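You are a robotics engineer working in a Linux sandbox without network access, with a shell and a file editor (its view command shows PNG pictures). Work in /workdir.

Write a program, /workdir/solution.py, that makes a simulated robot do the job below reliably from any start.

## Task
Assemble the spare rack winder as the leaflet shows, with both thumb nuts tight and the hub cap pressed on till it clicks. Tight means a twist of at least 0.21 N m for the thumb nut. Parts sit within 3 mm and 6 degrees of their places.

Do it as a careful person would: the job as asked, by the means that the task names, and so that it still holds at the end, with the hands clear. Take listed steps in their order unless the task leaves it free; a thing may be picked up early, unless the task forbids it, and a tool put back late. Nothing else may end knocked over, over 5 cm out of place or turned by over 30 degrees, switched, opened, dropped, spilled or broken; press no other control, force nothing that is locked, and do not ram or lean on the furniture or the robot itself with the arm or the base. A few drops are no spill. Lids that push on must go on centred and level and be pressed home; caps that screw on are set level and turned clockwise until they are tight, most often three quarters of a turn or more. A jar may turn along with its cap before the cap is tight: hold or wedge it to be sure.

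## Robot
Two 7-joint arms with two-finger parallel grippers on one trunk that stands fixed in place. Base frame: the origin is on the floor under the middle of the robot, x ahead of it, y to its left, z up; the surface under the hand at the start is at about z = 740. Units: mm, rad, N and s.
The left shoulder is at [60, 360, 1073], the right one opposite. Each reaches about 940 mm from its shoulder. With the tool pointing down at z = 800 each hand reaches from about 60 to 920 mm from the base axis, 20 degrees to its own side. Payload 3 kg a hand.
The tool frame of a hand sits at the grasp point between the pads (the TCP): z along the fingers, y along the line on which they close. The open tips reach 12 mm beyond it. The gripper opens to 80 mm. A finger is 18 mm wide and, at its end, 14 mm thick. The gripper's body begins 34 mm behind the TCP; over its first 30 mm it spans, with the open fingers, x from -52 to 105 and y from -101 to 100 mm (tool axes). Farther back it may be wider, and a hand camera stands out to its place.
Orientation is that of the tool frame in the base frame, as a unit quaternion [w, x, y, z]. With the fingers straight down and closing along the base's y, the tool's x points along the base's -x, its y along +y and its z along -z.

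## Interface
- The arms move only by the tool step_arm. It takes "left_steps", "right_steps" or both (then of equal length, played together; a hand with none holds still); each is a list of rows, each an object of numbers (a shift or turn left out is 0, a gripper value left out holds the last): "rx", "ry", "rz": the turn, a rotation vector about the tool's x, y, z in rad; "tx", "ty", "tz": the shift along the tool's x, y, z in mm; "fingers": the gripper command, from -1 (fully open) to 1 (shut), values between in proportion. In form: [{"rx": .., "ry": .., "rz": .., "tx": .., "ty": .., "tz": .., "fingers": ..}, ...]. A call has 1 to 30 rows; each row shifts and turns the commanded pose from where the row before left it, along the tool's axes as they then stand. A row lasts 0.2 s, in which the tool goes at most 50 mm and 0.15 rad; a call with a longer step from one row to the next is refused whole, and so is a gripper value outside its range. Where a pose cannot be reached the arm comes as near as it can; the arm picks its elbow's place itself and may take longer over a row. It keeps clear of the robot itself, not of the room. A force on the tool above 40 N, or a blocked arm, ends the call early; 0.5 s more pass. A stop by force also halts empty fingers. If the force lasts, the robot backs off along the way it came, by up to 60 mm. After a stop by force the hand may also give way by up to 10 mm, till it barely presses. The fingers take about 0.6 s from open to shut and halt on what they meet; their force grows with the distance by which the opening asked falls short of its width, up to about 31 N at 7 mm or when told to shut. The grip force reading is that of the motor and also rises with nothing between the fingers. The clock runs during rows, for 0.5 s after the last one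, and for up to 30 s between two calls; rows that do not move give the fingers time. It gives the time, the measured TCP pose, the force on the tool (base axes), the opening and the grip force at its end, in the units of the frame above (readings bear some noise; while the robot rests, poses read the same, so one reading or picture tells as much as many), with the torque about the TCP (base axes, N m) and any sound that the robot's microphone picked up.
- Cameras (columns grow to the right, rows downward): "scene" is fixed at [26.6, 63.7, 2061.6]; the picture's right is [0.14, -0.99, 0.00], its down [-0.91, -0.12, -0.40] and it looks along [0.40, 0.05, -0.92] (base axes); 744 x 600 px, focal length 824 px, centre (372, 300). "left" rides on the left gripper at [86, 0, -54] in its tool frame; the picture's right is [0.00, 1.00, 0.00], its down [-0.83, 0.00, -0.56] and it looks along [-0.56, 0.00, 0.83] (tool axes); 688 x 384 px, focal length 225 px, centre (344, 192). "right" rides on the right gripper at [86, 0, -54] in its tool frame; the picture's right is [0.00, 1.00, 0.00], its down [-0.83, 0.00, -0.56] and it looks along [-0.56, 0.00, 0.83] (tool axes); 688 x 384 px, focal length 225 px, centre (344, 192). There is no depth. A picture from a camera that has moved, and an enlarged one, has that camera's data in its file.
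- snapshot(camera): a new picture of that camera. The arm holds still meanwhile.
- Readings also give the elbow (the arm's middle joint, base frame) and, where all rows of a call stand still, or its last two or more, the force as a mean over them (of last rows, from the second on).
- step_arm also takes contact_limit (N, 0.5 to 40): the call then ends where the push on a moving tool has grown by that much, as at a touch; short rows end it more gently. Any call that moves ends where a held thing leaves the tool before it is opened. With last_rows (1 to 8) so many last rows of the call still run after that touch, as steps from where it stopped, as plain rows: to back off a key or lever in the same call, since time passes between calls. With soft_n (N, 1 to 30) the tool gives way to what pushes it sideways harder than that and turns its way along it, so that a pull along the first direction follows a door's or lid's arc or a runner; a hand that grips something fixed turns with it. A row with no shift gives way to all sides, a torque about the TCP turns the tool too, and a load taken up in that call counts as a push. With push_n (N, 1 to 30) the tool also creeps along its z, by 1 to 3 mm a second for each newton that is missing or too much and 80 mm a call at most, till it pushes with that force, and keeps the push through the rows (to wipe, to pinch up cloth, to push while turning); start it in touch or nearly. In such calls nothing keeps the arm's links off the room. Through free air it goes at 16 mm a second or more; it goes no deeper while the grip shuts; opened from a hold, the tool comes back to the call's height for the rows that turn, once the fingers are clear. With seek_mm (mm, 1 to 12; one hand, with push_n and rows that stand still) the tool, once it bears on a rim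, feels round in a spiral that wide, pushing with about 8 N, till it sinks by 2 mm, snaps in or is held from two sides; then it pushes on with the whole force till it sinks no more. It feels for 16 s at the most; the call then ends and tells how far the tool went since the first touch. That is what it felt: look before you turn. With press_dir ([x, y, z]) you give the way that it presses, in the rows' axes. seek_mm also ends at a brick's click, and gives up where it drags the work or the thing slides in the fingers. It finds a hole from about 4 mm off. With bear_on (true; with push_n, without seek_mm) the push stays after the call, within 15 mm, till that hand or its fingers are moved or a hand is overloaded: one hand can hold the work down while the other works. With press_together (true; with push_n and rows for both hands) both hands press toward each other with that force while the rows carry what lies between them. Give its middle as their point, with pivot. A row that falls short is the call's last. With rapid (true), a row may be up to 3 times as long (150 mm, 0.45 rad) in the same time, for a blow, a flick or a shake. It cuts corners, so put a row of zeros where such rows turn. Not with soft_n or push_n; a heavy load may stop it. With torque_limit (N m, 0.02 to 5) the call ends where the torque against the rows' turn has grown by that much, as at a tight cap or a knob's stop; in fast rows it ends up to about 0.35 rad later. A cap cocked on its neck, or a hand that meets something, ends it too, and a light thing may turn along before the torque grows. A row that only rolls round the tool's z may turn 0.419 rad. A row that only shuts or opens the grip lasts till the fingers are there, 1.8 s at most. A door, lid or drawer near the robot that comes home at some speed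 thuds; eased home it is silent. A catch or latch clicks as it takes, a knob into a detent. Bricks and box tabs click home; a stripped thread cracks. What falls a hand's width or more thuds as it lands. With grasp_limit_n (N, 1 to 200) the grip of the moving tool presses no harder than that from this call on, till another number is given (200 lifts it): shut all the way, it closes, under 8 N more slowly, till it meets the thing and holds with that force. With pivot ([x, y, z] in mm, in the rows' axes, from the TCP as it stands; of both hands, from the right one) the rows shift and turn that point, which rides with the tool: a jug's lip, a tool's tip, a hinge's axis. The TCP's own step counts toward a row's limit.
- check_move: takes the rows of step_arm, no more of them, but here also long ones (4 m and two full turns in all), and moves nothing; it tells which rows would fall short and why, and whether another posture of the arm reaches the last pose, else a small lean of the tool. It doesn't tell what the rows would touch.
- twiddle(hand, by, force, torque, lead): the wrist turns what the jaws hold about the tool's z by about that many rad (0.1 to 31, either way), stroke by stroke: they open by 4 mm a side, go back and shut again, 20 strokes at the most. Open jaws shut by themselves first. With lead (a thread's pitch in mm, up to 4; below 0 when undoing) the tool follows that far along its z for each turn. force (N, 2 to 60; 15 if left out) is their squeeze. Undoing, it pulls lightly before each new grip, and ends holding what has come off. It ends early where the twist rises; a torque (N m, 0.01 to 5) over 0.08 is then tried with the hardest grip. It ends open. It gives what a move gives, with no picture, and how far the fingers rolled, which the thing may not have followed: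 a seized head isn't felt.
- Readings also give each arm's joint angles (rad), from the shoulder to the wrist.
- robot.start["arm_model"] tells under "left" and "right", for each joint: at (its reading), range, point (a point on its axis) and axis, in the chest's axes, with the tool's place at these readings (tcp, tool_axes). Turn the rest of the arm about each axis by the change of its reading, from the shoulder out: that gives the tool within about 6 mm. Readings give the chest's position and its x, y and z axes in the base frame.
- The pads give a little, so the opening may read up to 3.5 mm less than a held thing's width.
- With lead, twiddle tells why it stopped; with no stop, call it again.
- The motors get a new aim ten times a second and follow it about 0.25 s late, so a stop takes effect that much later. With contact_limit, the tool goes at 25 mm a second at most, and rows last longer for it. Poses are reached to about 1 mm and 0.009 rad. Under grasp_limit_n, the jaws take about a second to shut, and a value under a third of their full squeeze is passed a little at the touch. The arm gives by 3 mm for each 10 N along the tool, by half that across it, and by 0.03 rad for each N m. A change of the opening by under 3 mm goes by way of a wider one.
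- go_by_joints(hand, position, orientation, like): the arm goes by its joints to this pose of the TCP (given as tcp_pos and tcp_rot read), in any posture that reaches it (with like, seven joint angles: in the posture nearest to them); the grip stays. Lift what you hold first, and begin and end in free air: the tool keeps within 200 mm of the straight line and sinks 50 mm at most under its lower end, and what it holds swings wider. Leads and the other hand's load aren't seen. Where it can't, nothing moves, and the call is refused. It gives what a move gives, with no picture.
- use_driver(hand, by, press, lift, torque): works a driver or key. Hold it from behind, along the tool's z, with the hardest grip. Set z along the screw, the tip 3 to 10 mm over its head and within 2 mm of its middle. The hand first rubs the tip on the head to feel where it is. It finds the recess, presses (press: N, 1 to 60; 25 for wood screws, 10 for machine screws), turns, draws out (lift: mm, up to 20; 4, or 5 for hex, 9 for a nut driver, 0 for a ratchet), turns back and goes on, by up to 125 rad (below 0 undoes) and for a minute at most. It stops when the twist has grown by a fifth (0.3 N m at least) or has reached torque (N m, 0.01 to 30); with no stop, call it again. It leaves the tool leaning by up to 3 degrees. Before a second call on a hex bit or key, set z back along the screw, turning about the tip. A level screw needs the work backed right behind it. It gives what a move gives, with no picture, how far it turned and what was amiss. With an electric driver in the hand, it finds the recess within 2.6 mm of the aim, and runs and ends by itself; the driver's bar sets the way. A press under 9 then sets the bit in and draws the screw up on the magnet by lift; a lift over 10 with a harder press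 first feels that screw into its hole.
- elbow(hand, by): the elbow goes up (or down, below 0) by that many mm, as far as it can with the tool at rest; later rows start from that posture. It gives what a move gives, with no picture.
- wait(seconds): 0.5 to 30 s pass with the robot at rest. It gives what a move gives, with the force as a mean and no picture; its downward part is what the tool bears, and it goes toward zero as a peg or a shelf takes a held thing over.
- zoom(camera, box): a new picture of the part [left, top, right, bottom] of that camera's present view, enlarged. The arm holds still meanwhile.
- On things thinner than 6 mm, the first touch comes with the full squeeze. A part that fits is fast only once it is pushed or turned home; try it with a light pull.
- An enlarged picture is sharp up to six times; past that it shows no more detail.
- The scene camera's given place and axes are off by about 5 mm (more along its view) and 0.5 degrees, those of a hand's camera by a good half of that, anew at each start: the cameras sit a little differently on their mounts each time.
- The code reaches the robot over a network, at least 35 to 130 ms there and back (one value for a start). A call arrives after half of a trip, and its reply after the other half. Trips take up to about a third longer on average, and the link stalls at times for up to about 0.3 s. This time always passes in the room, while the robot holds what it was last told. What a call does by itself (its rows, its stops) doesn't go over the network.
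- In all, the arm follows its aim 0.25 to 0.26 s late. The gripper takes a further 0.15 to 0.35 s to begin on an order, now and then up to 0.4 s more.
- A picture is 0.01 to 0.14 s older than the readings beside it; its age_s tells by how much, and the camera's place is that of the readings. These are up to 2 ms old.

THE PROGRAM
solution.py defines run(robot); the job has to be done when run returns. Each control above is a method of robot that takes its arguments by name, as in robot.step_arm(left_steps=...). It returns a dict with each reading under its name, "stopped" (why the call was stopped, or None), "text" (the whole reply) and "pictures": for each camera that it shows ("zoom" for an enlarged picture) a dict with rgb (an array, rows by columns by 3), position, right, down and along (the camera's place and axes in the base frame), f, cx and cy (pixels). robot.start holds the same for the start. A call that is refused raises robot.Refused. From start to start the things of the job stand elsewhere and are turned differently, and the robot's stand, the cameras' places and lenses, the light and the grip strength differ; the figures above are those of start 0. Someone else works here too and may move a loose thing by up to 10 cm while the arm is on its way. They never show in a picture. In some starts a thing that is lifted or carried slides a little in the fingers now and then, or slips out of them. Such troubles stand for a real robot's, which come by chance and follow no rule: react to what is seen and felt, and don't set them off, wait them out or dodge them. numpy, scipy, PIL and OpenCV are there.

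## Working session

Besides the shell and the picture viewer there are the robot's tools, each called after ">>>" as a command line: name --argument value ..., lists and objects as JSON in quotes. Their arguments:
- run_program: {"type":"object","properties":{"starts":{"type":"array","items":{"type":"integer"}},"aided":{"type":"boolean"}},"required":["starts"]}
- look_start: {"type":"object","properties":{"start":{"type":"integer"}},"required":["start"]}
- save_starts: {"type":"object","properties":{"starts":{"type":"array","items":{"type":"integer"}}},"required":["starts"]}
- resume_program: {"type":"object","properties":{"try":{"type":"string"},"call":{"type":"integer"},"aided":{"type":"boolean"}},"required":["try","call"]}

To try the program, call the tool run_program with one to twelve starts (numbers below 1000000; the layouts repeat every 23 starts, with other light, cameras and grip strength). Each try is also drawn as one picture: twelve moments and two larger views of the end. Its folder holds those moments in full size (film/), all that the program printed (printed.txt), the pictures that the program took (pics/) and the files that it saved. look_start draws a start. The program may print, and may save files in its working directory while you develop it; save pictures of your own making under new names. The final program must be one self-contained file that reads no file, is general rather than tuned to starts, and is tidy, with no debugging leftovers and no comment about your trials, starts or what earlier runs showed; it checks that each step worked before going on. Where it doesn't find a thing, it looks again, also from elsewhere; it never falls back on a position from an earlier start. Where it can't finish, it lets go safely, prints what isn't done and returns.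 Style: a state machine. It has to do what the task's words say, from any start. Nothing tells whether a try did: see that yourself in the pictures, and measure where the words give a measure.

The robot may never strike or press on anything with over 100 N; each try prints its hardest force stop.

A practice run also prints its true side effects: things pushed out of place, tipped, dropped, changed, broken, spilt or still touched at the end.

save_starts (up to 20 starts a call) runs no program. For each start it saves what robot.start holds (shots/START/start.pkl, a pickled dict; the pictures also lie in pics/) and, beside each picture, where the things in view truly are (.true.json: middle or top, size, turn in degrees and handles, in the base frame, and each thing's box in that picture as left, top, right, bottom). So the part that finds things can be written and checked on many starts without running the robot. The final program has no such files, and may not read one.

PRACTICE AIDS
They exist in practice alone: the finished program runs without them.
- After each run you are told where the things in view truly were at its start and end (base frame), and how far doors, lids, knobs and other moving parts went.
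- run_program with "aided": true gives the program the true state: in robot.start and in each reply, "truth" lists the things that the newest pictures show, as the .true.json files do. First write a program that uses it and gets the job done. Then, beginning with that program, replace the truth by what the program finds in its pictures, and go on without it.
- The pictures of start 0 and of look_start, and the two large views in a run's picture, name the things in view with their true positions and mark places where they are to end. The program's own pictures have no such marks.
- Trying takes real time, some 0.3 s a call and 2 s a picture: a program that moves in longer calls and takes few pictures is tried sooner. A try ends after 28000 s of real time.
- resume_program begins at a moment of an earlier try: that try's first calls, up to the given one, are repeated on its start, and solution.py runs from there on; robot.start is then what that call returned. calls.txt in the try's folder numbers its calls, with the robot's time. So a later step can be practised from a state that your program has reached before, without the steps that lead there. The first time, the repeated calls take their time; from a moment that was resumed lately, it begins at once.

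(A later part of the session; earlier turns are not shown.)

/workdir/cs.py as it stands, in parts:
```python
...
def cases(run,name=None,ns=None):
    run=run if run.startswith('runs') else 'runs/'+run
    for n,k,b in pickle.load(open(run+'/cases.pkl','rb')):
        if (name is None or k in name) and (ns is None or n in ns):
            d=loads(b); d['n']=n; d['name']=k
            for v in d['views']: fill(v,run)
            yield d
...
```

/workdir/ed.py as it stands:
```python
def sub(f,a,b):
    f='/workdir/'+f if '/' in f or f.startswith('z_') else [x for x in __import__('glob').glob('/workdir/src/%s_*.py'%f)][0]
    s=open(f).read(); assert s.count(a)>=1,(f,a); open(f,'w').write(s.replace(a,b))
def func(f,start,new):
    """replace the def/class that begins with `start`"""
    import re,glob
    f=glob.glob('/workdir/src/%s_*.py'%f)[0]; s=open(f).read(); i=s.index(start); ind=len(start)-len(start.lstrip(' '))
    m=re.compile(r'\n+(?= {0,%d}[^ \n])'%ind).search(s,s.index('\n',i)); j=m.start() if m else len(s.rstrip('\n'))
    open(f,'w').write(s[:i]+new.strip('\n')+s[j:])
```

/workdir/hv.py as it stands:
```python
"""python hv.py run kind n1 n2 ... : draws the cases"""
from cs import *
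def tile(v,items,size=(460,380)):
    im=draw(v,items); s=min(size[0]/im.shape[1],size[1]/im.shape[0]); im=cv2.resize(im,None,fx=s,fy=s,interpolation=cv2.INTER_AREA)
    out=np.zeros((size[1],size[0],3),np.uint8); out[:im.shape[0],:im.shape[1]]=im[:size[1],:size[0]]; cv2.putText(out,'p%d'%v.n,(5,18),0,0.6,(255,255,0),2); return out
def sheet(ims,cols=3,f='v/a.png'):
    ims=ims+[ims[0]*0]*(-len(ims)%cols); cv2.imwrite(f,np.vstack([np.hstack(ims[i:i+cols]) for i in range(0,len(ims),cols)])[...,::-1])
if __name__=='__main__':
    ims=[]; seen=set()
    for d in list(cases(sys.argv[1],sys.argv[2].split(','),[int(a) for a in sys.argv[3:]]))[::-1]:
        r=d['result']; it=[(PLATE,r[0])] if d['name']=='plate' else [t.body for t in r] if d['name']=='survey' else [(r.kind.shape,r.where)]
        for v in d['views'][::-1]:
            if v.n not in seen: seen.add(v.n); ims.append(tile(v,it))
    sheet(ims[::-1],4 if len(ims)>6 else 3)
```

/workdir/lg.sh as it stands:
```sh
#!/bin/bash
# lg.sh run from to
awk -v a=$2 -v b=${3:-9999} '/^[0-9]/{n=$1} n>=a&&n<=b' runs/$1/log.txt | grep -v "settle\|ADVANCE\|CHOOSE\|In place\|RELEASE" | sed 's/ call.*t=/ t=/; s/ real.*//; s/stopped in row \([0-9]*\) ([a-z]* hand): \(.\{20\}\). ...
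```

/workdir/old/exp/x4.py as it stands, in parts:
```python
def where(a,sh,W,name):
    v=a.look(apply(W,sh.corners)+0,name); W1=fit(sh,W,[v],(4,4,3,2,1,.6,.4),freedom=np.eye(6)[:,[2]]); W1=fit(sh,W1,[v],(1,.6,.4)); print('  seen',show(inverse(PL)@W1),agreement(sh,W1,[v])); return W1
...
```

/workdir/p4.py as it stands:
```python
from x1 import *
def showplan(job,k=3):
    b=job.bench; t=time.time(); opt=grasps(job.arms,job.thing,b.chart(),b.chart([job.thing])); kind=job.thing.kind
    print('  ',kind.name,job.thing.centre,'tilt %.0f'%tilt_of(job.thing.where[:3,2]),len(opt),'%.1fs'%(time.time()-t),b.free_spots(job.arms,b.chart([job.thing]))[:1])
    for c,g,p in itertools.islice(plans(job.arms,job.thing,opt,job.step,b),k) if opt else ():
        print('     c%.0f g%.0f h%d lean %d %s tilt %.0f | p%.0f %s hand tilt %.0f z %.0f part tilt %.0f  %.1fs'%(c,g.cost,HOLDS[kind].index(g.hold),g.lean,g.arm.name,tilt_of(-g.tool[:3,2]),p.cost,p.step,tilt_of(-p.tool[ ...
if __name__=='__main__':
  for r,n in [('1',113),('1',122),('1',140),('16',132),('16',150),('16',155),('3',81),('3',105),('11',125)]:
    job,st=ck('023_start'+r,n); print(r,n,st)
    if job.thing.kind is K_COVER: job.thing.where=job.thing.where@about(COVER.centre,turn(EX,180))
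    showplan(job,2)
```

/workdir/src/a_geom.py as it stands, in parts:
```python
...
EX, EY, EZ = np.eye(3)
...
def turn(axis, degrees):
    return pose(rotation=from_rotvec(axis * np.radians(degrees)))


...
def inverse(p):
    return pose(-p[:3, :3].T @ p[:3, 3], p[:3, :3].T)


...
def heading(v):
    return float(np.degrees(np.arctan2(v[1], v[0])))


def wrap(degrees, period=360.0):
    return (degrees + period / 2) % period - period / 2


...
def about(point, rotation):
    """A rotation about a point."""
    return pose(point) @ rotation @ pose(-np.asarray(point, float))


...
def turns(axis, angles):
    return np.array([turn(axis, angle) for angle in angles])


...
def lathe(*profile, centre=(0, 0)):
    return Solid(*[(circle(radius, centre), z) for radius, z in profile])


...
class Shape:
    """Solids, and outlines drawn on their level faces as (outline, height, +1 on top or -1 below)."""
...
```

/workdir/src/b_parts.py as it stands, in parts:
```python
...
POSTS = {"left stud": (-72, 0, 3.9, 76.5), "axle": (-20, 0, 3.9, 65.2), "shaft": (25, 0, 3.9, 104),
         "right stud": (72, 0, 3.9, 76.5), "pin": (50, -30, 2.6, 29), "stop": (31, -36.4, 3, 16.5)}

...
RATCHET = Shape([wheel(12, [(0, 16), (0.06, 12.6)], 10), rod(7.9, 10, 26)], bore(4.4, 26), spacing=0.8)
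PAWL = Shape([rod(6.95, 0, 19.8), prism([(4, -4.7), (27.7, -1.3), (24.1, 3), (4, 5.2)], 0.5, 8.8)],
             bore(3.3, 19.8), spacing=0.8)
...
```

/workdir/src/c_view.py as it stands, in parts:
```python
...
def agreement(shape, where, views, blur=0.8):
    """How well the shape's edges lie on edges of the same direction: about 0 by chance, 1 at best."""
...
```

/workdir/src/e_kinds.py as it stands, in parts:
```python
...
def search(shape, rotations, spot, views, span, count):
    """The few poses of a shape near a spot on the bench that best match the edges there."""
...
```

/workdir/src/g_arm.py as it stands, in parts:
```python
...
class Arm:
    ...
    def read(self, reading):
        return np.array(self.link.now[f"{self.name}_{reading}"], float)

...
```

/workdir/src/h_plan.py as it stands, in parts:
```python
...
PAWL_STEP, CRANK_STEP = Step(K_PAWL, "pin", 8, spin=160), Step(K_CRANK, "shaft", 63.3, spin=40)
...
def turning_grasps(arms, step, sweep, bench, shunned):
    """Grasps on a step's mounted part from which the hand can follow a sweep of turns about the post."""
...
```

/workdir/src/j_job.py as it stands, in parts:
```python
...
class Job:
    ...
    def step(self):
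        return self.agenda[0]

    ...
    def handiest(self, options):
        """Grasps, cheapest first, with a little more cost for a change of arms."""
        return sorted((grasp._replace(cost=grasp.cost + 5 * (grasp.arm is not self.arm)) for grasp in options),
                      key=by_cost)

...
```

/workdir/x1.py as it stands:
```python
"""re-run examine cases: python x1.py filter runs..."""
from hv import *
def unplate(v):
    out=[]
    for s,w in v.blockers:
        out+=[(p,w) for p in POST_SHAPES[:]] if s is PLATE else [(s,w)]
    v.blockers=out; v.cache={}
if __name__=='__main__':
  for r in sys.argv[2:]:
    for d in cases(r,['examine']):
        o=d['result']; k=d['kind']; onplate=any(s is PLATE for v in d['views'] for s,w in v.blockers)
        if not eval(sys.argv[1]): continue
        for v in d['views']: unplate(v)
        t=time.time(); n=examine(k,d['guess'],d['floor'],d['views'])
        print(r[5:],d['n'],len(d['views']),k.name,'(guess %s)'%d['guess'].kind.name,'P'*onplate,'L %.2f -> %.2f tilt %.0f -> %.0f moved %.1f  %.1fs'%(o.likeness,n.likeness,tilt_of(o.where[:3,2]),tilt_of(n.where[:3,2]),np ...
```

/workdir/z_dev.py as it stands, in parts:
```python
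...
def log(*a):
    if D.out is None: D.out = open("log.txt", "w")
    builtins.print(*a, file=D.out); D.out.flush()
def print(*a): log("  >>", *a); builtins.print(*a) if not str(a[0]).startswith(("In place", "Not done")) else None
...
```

View /workdir/v/a.png

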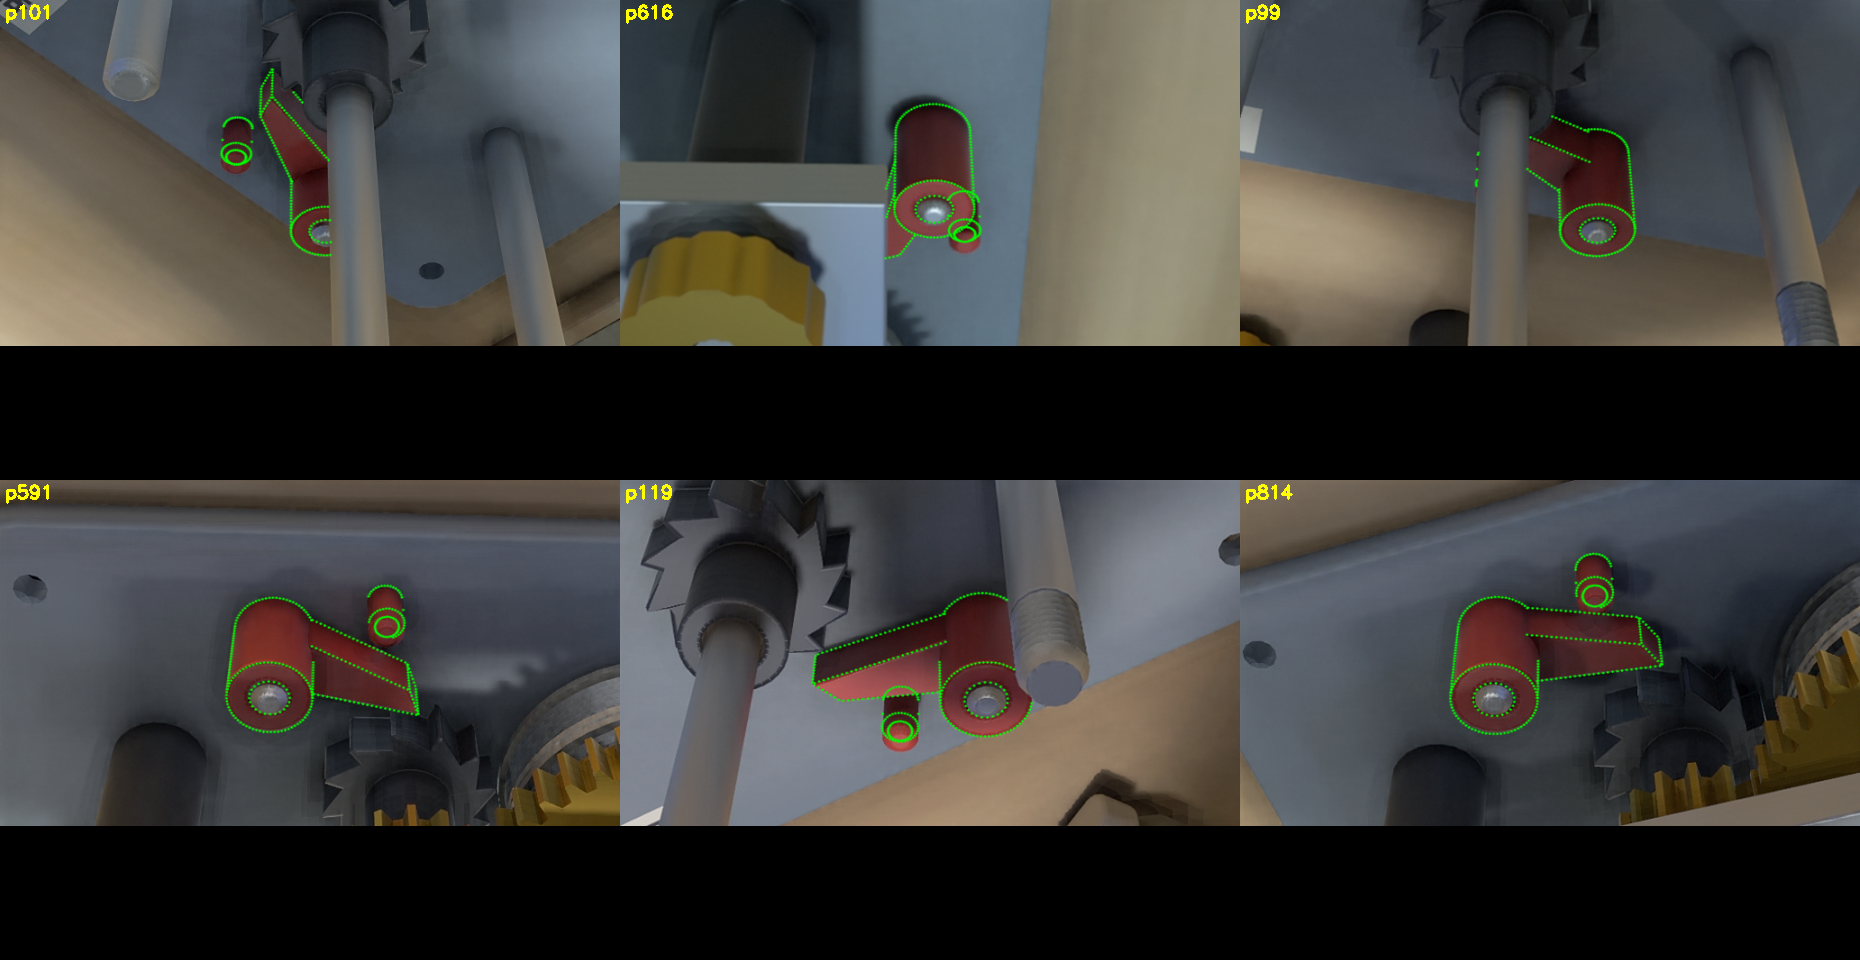

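```bash
cd /workdir && export OMP_NUM_THREADS=1 && cat > t.py <<'E'
from hv import *
T={277:-110,278:-107,280:-111,283:-87,284:-105,285:-105,286:-112,290:-106,293:-109,294:-108,297:-105,298:-107}
C={277:-51,278:-51,280:-50,283:-52,284:-53,285:-49,286:-52,290:-49,293:-51,294:-51,297:-49,298:-53}
V={277:-90,278:-89,280:-90,283:-89,284:-91,285:-86,286:-90,290:-88,293:-90,294:-89,297:-87,298:-91}
poses=[];views=[];pp=[];pv=[]
for s in T:
    al=list(cases('027_start%d'%s,['mounted'])); ds=[d for d in al if d['step'] is PAWL_STEP]; c=[d for d in al if d['step'] is CRANK_STEP][-1]
    d=ds[-1]; print(s,'pawl err %.1f'%wrap(heading(d['result'].where[:3,0])-180-T[s]),'plate-cover %.1f'%(heading(d['plate'][:3,0])-V[s]),'crank rel meas %.1f true %.1f'%(heading((inverse(c['plate'])@c['result'].where)[:3,0]),C[s]-heading(d['plate'][:3,0])))
    for d in ds[:3]: poses.append(d['plate']); views.append((len(poses)-1,d['views'][0]))
for top in (16.5,18,19,20,21):
    sh=Shape([lathe((3,8),(3,top-.6),(2.4,top),centre=(31,-36.4))],spacing=.5)
    print(top,np.mean([agreement(sh,poses[i],[v],1.5) for i,v in views]))
E
python t.py; grep -n "160\|spin" old/exp/*.txt 2>/dev/null | head -3; ls start0 start0/pics
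```

```text
277 pawl err -0.7 plate-cover -0.4 crank rel meas 40.4 true 39.4
278 pawl err 0.1 plate-cover -0.0 crank rel meas 38.1 true 38.0
280 pawl err -2.4 plate-cover -0.4 crank rel meas 39.5 true 40.4
283 pawl err -0.7 plate-cover -0.0 crank rel meas 39.0 true 37.0
284 pawl err -1.1 plate-cover 0.2 crank rel meas 38.1 true 37.8
285 pawl err -1.1 plate-cover -0.3 crank rel meas 37.9 true 37.3
286 pawl err -1.2 plate-cover 0.1 crank rel meas 38.8 true 37.9
290 pawl err -1.6 plate-cover 0.2 crank rel meas 38.8 true 38.8
293 pawl err -1.5 plate-cover -0.0 crank rel meas 40.2 true 39.0
294 pawl err -1.9 plate-cover 0.1 crank rel meas 39.3 true 37.9
297 pawl err -2.0 plate-cover 0.6 crank rel meas 39.1 true 37.4
298 pawl err -1.3 plate-cover 0.3 crank rel meas 38.3 true 37.7
16.5 0.29446418259132773
18 0.53726633128236
19 0.5717160194681878
20 0.3901801283705157
21 0.2561171922732985
start0:
pics

start0/pics:
000_left.json
000_left.png
000_right.json
000_right.png
000_scene.json
000_scene.png
```

```bash
cd /workdir && export OMP_NUM_THREADS=1 && cp -r src old/src_027 && cat > e.py <<'E'
from ed import *
sub('b','(31, -36.4, 3, 16.5)','(31, -36.4, 3, 19)')
sub('b','[(4, -4.7), (27.7, -1.3), (24.1, 3), (4, 5.2)]','[(4, -4.8), (27.7, -1.9), (24.2, 2.5), (4, 5.1)]')
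E
python e.py; cat > t2.py <<'E'
from p4 import *
for run in ('027_start277','027_start283','027_start285','027_start298'):
  n=[int(l.split()[0]) for l in open('runs/%s/log.txt'%run) if ' CHECK [pawl' in l][2]
  job,st=ck(run,n); b=job.bench; step=job.step
  for now in (150,154,166,172,182):
    angle=160-now; b.mounted[step]=step.place@turn(EZ,-angle)
    sweep = about((b.plate @ b.mounted[step])[:3, 3], turns(EZ, np.linspace(0, angle, int(abs(angle) / 5) + 2)))
    G=job.handiest(turning_grasps(job.arms,step,sweep,b,[])); print(run,now,len(G),[(round(g.cost),int(g.lean),g.opening,(inverse(b.plate)@g.tool)[:3,3].round(1).tolist(),round(heading((inverse(b.plate)@g.tool)[:3,1]))) for g in G[:2]])
E
python t2.py; for r in 283 290; do n=$(grep "CHOOSE \[crank" runs/027_start$r/log.txt | head -1 | cut -d' ' -f1); W=150 ./lg.sh 027_start$r $n $((n+40)) | grep -v "plate p\|loose p"; done
```

```text
027_start277 150 0 []
027_start277 154 0 []
027_start277 166 0 []
027_start277 172 0 []
027_start277 182 0 []
027_start283 150 2 [(115, 48, 22.9, [53.0, -35.1, 31.9], 30), (139, 48, 22.9, [53.0, -35.1, 31.9], 30)]
027_start283 154 0 []
027_start283 166 0 []
027_start283 172 0 []
027_start283 182 0 []
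027_start285 150 0 []
027_start285 154 0 []
027_start285 166 2 [(115, 48, 22.9, [53.1, -35.1, 31.9], 31), (132, 48, 22.9, [53.1, -35.1, 31.9], 31)]
027_start285 172 0 []
027_start285 182 0 []
027_start298 150 0 []
027_start298 154 0 []
027_start298 166 0 []
027_start298 172 0 []
027_start298 182 0 []
156 INSPECT [crank handle on the shaft] t=1094
 examine p710 crank handle [ 567.3 -220.1 750.3] t89 y35.6 off 0.3 L0.91
157 PLAN [crank handle on the shaft] t=1104
 grasp right c62 lean-54 op34 h1 [ 664. -218. 765.] tilt35 tw-103 st603 
158 GRASP [crank handle on the shaft] t=1104
159 CARRY [crank handle on the shaft] t=1124
 >> carry: the crank handle is no longer in the fingers
160 RECOVER [crank handle on the shaft] t=1124
 >> The crank handle has slipped out of the fingers.
 stop: r1 the held thing left [ 661.9 -219.8 805.1] [-0.5 -0.1 0.5]
 >> recover: the right arm was stopped: stopped in row 1 (right hand): the held thing left the tool; the commanded pose is now the measured one
161 RECOVER [crank handle on the shaft] t=1126
163 SURVEY [crank handle on the shaft] t=1129
 found 2s cap [ 759 -204] t9 1.17, handle [ 622 -229] t90 0.75 MISSING []
165 INSPECT [crank handle on the shaft] t=1167
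 examine p751 crank handle [ 570. -225.9 750.4] t91 y37.7 off 2.5 L0.89
166 PLAN [crank handle on the shaft] t=1180
 grasp right c63 lean-54 op34 h1 [ 666. -220. 765.] tilt37 tw-100 st613 
167 GRASP [crank handle on the shaft] t=1180
168 CARRY [crank handle on the shaft] t=1201
 >> carry: the crank handle is no longer in the fingers
169 RECOVER [crank handle on the shaft] t=1201
 >> The crank handle has slipped out of the fingers.
 stop: r1 the held thing left [ 666. -223. 806.9] [ 0.6 0.3 -0.8]
 >> recover: the right arm was stopped: stopped in row 1 (right hand): the held thing left the tool; the commanded pose is now the measured one
170 RECOVER [crank handle on the shaft] t=1203
172 SURVEY [crank handle on the shaft] t=1206
 found 3s cap [ 760 -204] t10 1.20, handle [ 628 -245] t93 0.88 MISSING []
174 INSPECT [crank handle on the shaft] t=1243
 examine p793 crank handle [ 578.3 -231.3 751.6] t94 y27.6 off 1.9 L0.85
175 PLAN [crank handle on the shaft] t=1256
 grasp right c74 lean-66 op34 h1 [ 670. -234. 765.] tilt28 tw-110 st580 
176 GRASP [crank handle on the shaft] t=1256
177 CARRY [crank handle on the shaft] t=1279
 held p803 d [0.4 0. 0.5] r [ 0.3 -0.9 0.7] L1.00 op17.0
 placing c56 [521. 41. 790.] tilt54 tw-99 st463 part [529. -38. 742.] t[11.2 -0.3] y97.0
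178 SET_DOWN [crank handle on the shaft] t=1288
 held p807 d [ 0.2 0.6 -0.4] r [ 1.1 -0.5 1.1] L0.59 op17.0
179 INSPECT [crank handle on the shaft] t=1295
 examine p818 crank handle [530.8 -44.4 743.1] t[ 0.5 15.6] y87.2 off 11.2 L0.82
180 PLAN [crank handle on the shaft] t=1314
 grasp right c3 lean0 op36 h0 [531. -36. 773.] tilt16 tw3 st527 
181 GRASP [crank handle on the shaft] t=1314
182 CARRY [crank handle on the shaft] t=1336
 held p826 d [-0.3 0.2 0.2] r [-0.2 -0.1 -0.1] L0.88 op19.4
 placing c16 [711. 51. 834.] tilt0 tw-129 st682 part [711.3 50.6 803.3] t[-0. 0.] y-51.8
183 ALIGN [crank handle on the shaft] t=1344
 held p829 d [ 0. -0. -0.] r [-0.1 -0. -0. ] L0.80 op19.4
184 INSERT [crank handle on the shaft] t=1350
 at [25.2 0.8 63.6] t[ 0.2 -0. ] y39.8 F [-2.1 -0.3 3.4]
186 CHECK [crank handle on the shaft] t=1356
 mounted p841 [25. 0. 63.] t[0.1 0.1] y39.4 L1.12
189 INSPECT [hub cap on the shaft] t=1364
 examine p847 hub cap [ 759.4 -203.8 749.5] t[ 0.1 -1.3] y-4.3 off 0.5 L1.29
190 PLAN [hub cap on the shaft] t=1376
 grasp right c6 lean-6 op37 h0 [ 759. -204. 765.] tilt6 tw-85 st619 
191 GRASP [hub cap on the shaft] t=1376
192 CARRY [hub cap on the shaft] t=1384
 held p854 d [ 0.6 0.1 -0.6] r [-0.1 -0.8 0.1] L1.15 op19.7
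 placing c1 [711. 50. 849.] tilt5 tw-87 st668 part [711.5 50. 834. ] t[-0. 0.] y13.2
193 ALIGN [hub cap on the shaft] t=1388
 held p857 d [ 0.8 -0. 1.5] r [ 0.2 -5.2 -0. ] L1.05 op19.5
194 INSERT [hub cap on the shaft] t=1392
 at [24.3 0.4 96.4] t[ 0.1 -0.1] y104.9 F [-0.2 -0.2 0.4]
195 PRESS [hub cap on the shaft] t=1393
 ~ heard: snap
 F [-0.3 -1.3 10.3] Tz -0.02 fastened True
 >> The hub cap is moved to a free spot first.
156 INSPECT [hub cap to a free spot] t=1069
 examine p670 hub cap [822.1 -12.1 741. ] t[ 0.1 -0.6] y2.8 off 0.6 L1.17
157 PLAN [hub cap to a free spot] t=1081
 grasp right c29 lean18 op37 h0 [820. -12. 756.] tilt18 tw102 st707 
158 GRASP [hub cap to a free spot] t=1081
159 CARRY [hub cap to a free spot] t=1094
 held p678 d [-1.6 -0. 0.7] r [-0.1 -0.6 -0. ] L1.13 op20.0
 placing c4 [489. -59. 756.] tilt18 tw95 st409 part [490.9 -59. 740.1] t[0.5 0.1] y8.7
160 SET_DOWN [hub cap to a free spot] t=1099
 held p681 d [ 1.1 0. -0.4] r [-0.1 0.4 -0. ] L1.12 op19.7
163 INSPECT [crank handle on the shaft] t=1103
 examine p688 crank handle [616.3 104.6 750.5] t89 y-57.4 off 0.6 L1.02
164 PLAN [crank handle on the shaft] t=1108
 grasp left c69 lean-42 op34 h1 [613. 8. 758.] tilt47 tw-56 st550 
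165 GRASP [crank handle on the shaft] t=1123
166 CARRY [crank handle on the shaft] t=1135
 held p697 d [-0.7 -0.2 -0.2] r [-0.2 1.4 -0.6] L1.22 op17.1
 placing c19 [532. 23. 774.] tilt39 tw-46 st556 part [452. 68.9 744.1] t[ 10.4 -14.1] y-30.5
167 SET_DOWN [crank handle on the shaft] t=1145
 held p701 d [ 0.2 0.1 -0.1] r [0.1 0.2 0.3] L0.65 op17.1
 stop: r6 the force on the too [532.2 22.4 774.2] [-0.6 0.5 0.2]
168 INSPECT [crank handle on the shaft] t=1152
 examine p709 crank handle [452.8 68.1 741.8] t[ 9.5 -13.5] y-30.6 off 1.4 L1.01
169 PLAN [crank handle on the shaft] t=1159
 grasp left c8 lean0 op36 h0 [458. 61. 772.] tilt17 tw52 st478 
170 GRASP [crank handle on the shaft] t=1159
171 CARRY [crank handle on the shaft] t=1179
 held p716 d [ 0.5 0.1 -0.8] r [ 0.2 0.4 -0.4] L0.87 op19.1
 stop: r7 the held thing left [472.3 60.7 889.9] [ 1. 0. -1.3]
 >> carry: the left arm was stopped: stopped in row 7 (left hand): the held thing left the tool; the commanded pose is now the measured one
172 RECOVER [crank handle on the shaft] t=1182
 >> The crank handle has slipped out of the fingers.
174 SURVEY [crank handle on the shaft] t=1185
 found 29s cap [493 -60] t3 1.22, handle [481 61] t16 0.90 MISSING []
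176 INSPECT [crank handle on the shaft] t=1222
 examine p749 crank handle [438. 81.4 743.1] t[16.4 -2.2] y-30.5 off 0.8 L0.81
177 PLAN [crank handle on the shaft] t=1257
 grasp left c13 lean0 op36 h0 [447. 80. 773.] tilt17 tw48 st454 
178 GRASP [crank handle on the shaft] t=1271
179 CARRY [crank handle on the shaft] t=1283
 held p760 d [-0.5 0.1 0.5] r [ 0.1 -0.1 -0.1] L0.85 op19.8
 placing c1 [708. 56. 834.] tilt0 tw22 st628 part [708.9 55.1 803.3] t[ 0. -0.] y-47.8
180 ALIGN [crank handle on the shaft] t=1288
 held p763 d [ 0. 0. -0.1] r [0.1 0. 0.1] L0.85 op19.8
181 INSERT [crank handle on the shaft] t=1292
 at [25.7 0. 63.4] t[-0.2 -0.1] y39.9 F [-1. 0.4 -0.9]
183 CHECK [crank handle on the shaft] t=1297
 mounted p771 [25. 0. 62.8] t[0.1 0.1] y39.5 L1.08
186 INSPECT [hub cap on the shaft] t=1298
 examine p776 hub cap [493.3 -60.1 740.4] t[-1. 0.5] y19.1 off 0.5 L1.25
187 PLAN [hub cap on the shaft] t=1305
 grasp left c2 lean0 op37 h0 [493. -60. 756.] tilt0 tw63 st525 
188 GRASP [hub cap on the shaft] t=1305
189 CARRY [hub cap on the shaft] t=1316
 held p786 d [-0.6 0.1 0.4] r [ 0.1 -0.7 0.1] L1.04 op19.9
 placing c0 [708. 55. 851.] tilt1 tw57 st632 part [709.2 54.9 834. ] t[ 0. -0.] y32.2
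190 ALIGN [hub cap on the shaft] t=1320
 held p789 d [ 0.2 0.1 -0.1] r [-0.2 0.1 0.1] L1.09 op19.9
191 INSERT [hub cap on the shaft] t=1325
 at [25.4 0. 97.2] t[ 0.3 -0.1] y119.9 F [1.5 1. 0.7]
192 PRESS [hub cap on the shaft] t=1326
 ~ heard: snap
 F [-3.3 2. 9.3] Tz 0.01 fastened True
194 CHECK [hub cap on the shaft] t=1339
 mounted p808 [25. 0. 94.3] t[0. 0.] y0.6 L1.29
```

```bash
cd /workdir && cat > t.py <<'E'
import glob,re,collections
N=collections.Counter();S=collections.Counter()
for f in sorted(glob.glob('runs/02[01267]_*/log.txt')):
    L=open(f).read().split('\n'); cur='';out=[];g=None;last=''
    for l in L:
        if re.match(r'\d',l):
            if ' GRASP ' in cur and ' CARRY ' in l: N[key]+=1; seen=0
            cur=l
        if l.startswith('    grasp'): g=l.split(); key=(re.search(r'\[(.*?) (on|to) ',cur).group(1),g[5])
        if l.startswith('    held'): seen=1
        if 'has slipped' in l: S[key+(seen,)]+=1; out.append('%s %s %s %s'%(key[0].split()[-1],g[5],g[3],'carry' if seen else 'LIFT'))
    if out: print(f[5:-8],out)
for k in sorted(N): print(k,N[k],'lift',S[k+(0,)],'carry',S[k+(1,)])
E
python t.py; awk '$1>=711 && $1<=724' runs/027_start283/calls.txt | tr '\n' ';'
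```

```text
020_start1 ['handle h1 lean-48 carry']
020_start14 ['gear h0 lean0 carry', 'sleeve h0 lean0 LIFT']
020_start6 ['pawl h0 lean24 carry']
021_start12 ['drum h0 lean-12 carry']
021_start13 ['pawl h0 lean18 carry', 'drum h0 lean-18 carry']
021_start15 ['nut h0 lean0 carry']
021_start6 ['nut h0 lean0 LIFT', 'nut h0 lean-6 carry', 'nut h0 lean0 LIFT', 'nut h0 lean-132 carry']
022_start116 ['wheel h0 lean0 LIFT', 'wheel h0 lean0 carry', 'wheel h1 lean-102 carry', 'handle h3 lean-54 LIFT', 'handle h2 lean-60 LIFT', 'cap h0 lean18 carry']
022_start118 ['plate h0 lean0 carry']
022_start128 ['pawl h0 lean-24 carry', 'drum h0 lean6 carry', 'drum h0 lean6 carry', 'gear h0 lean-12 LIFT']
022_start130 ['drum h0 lean6 carry', 'gear h0 lean0 LIFT', 'handle h1 lean120 LIFT', 'handle h1 lean-72 carry']
022_start133 ['gear h0 lean0 carry']
026_start234 ['drum h0 lean6 carry']
026_start239 ['handle h2 lean-48 LIFT']
026_start241 ['drum h0 lean6 carry', 'gear h0 lean0 LIFT']
026_start252 ['pawl h0 lean18 carry', 'drum h0 lean-12 carry']
027_start283 ['handle h1 lean-54 LIFT', 'handle h1 lean-54 LIFT']
027_start286 ['gear h0 lean0 carry']
027_start290 ['nut h0 lean0 carry', 'nut h0 lean0 carry', 'handle h0 lean0 carry']
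027_start297 ['pawl h0 lean24 carry']
('cover plate', 'h0') 21 lift 0 carry 1
('cover plate', 'h1') 12 lift 0 carry 0
('cover plate', 'h2') 21 lift 0 carry 0
('crank handle', 'h0') 24 lift 0 carry 1
('crank handle', 'h1') 30 lift 3 carry 2
('crank handle', 'h2') 34 lift 2 carry 0
('crank handle', 'h3') 6 lift 1 carry 0
('hub cap', 'h0') 64 lift 0 carry 1
('large gear', 'h0') 56 lift 1 carry 0
('pawl', 'h0') 89 lift 0 carry 5
('pawl', 'h1') 2 lift 0 carry 0
('ratchet wheel', 'h0') 62 lift 1 carry 1
('ratchet wheel', 'h1') 1 lift 0 carry 1
('small gear', 'h0') 61 lift 2 carry 3
('spacer sleeve', 'h0') 105 lift 1 carry 0
('thumb nut', 'h0') 110 lift 2 carry 5
('wire drum', 'h0') 119 lift 0 carry 8
711 1113.7 s check_move;712 1118.5 s step_arm;713 1118.5 s zoom;714 1119.5 s step_arm;715 1121.7 s step_arm;716 1122.8 s step_arm;717 1124.2 s step_arm;718 1125.8 s wait;719 1126.5 s step_arm;720 1128.1 s wait;721 1129.2 s step_arm;722 1133.6 s step_arm;723 1133.7 s snapshot;724 1135.8 s step_arm;
```

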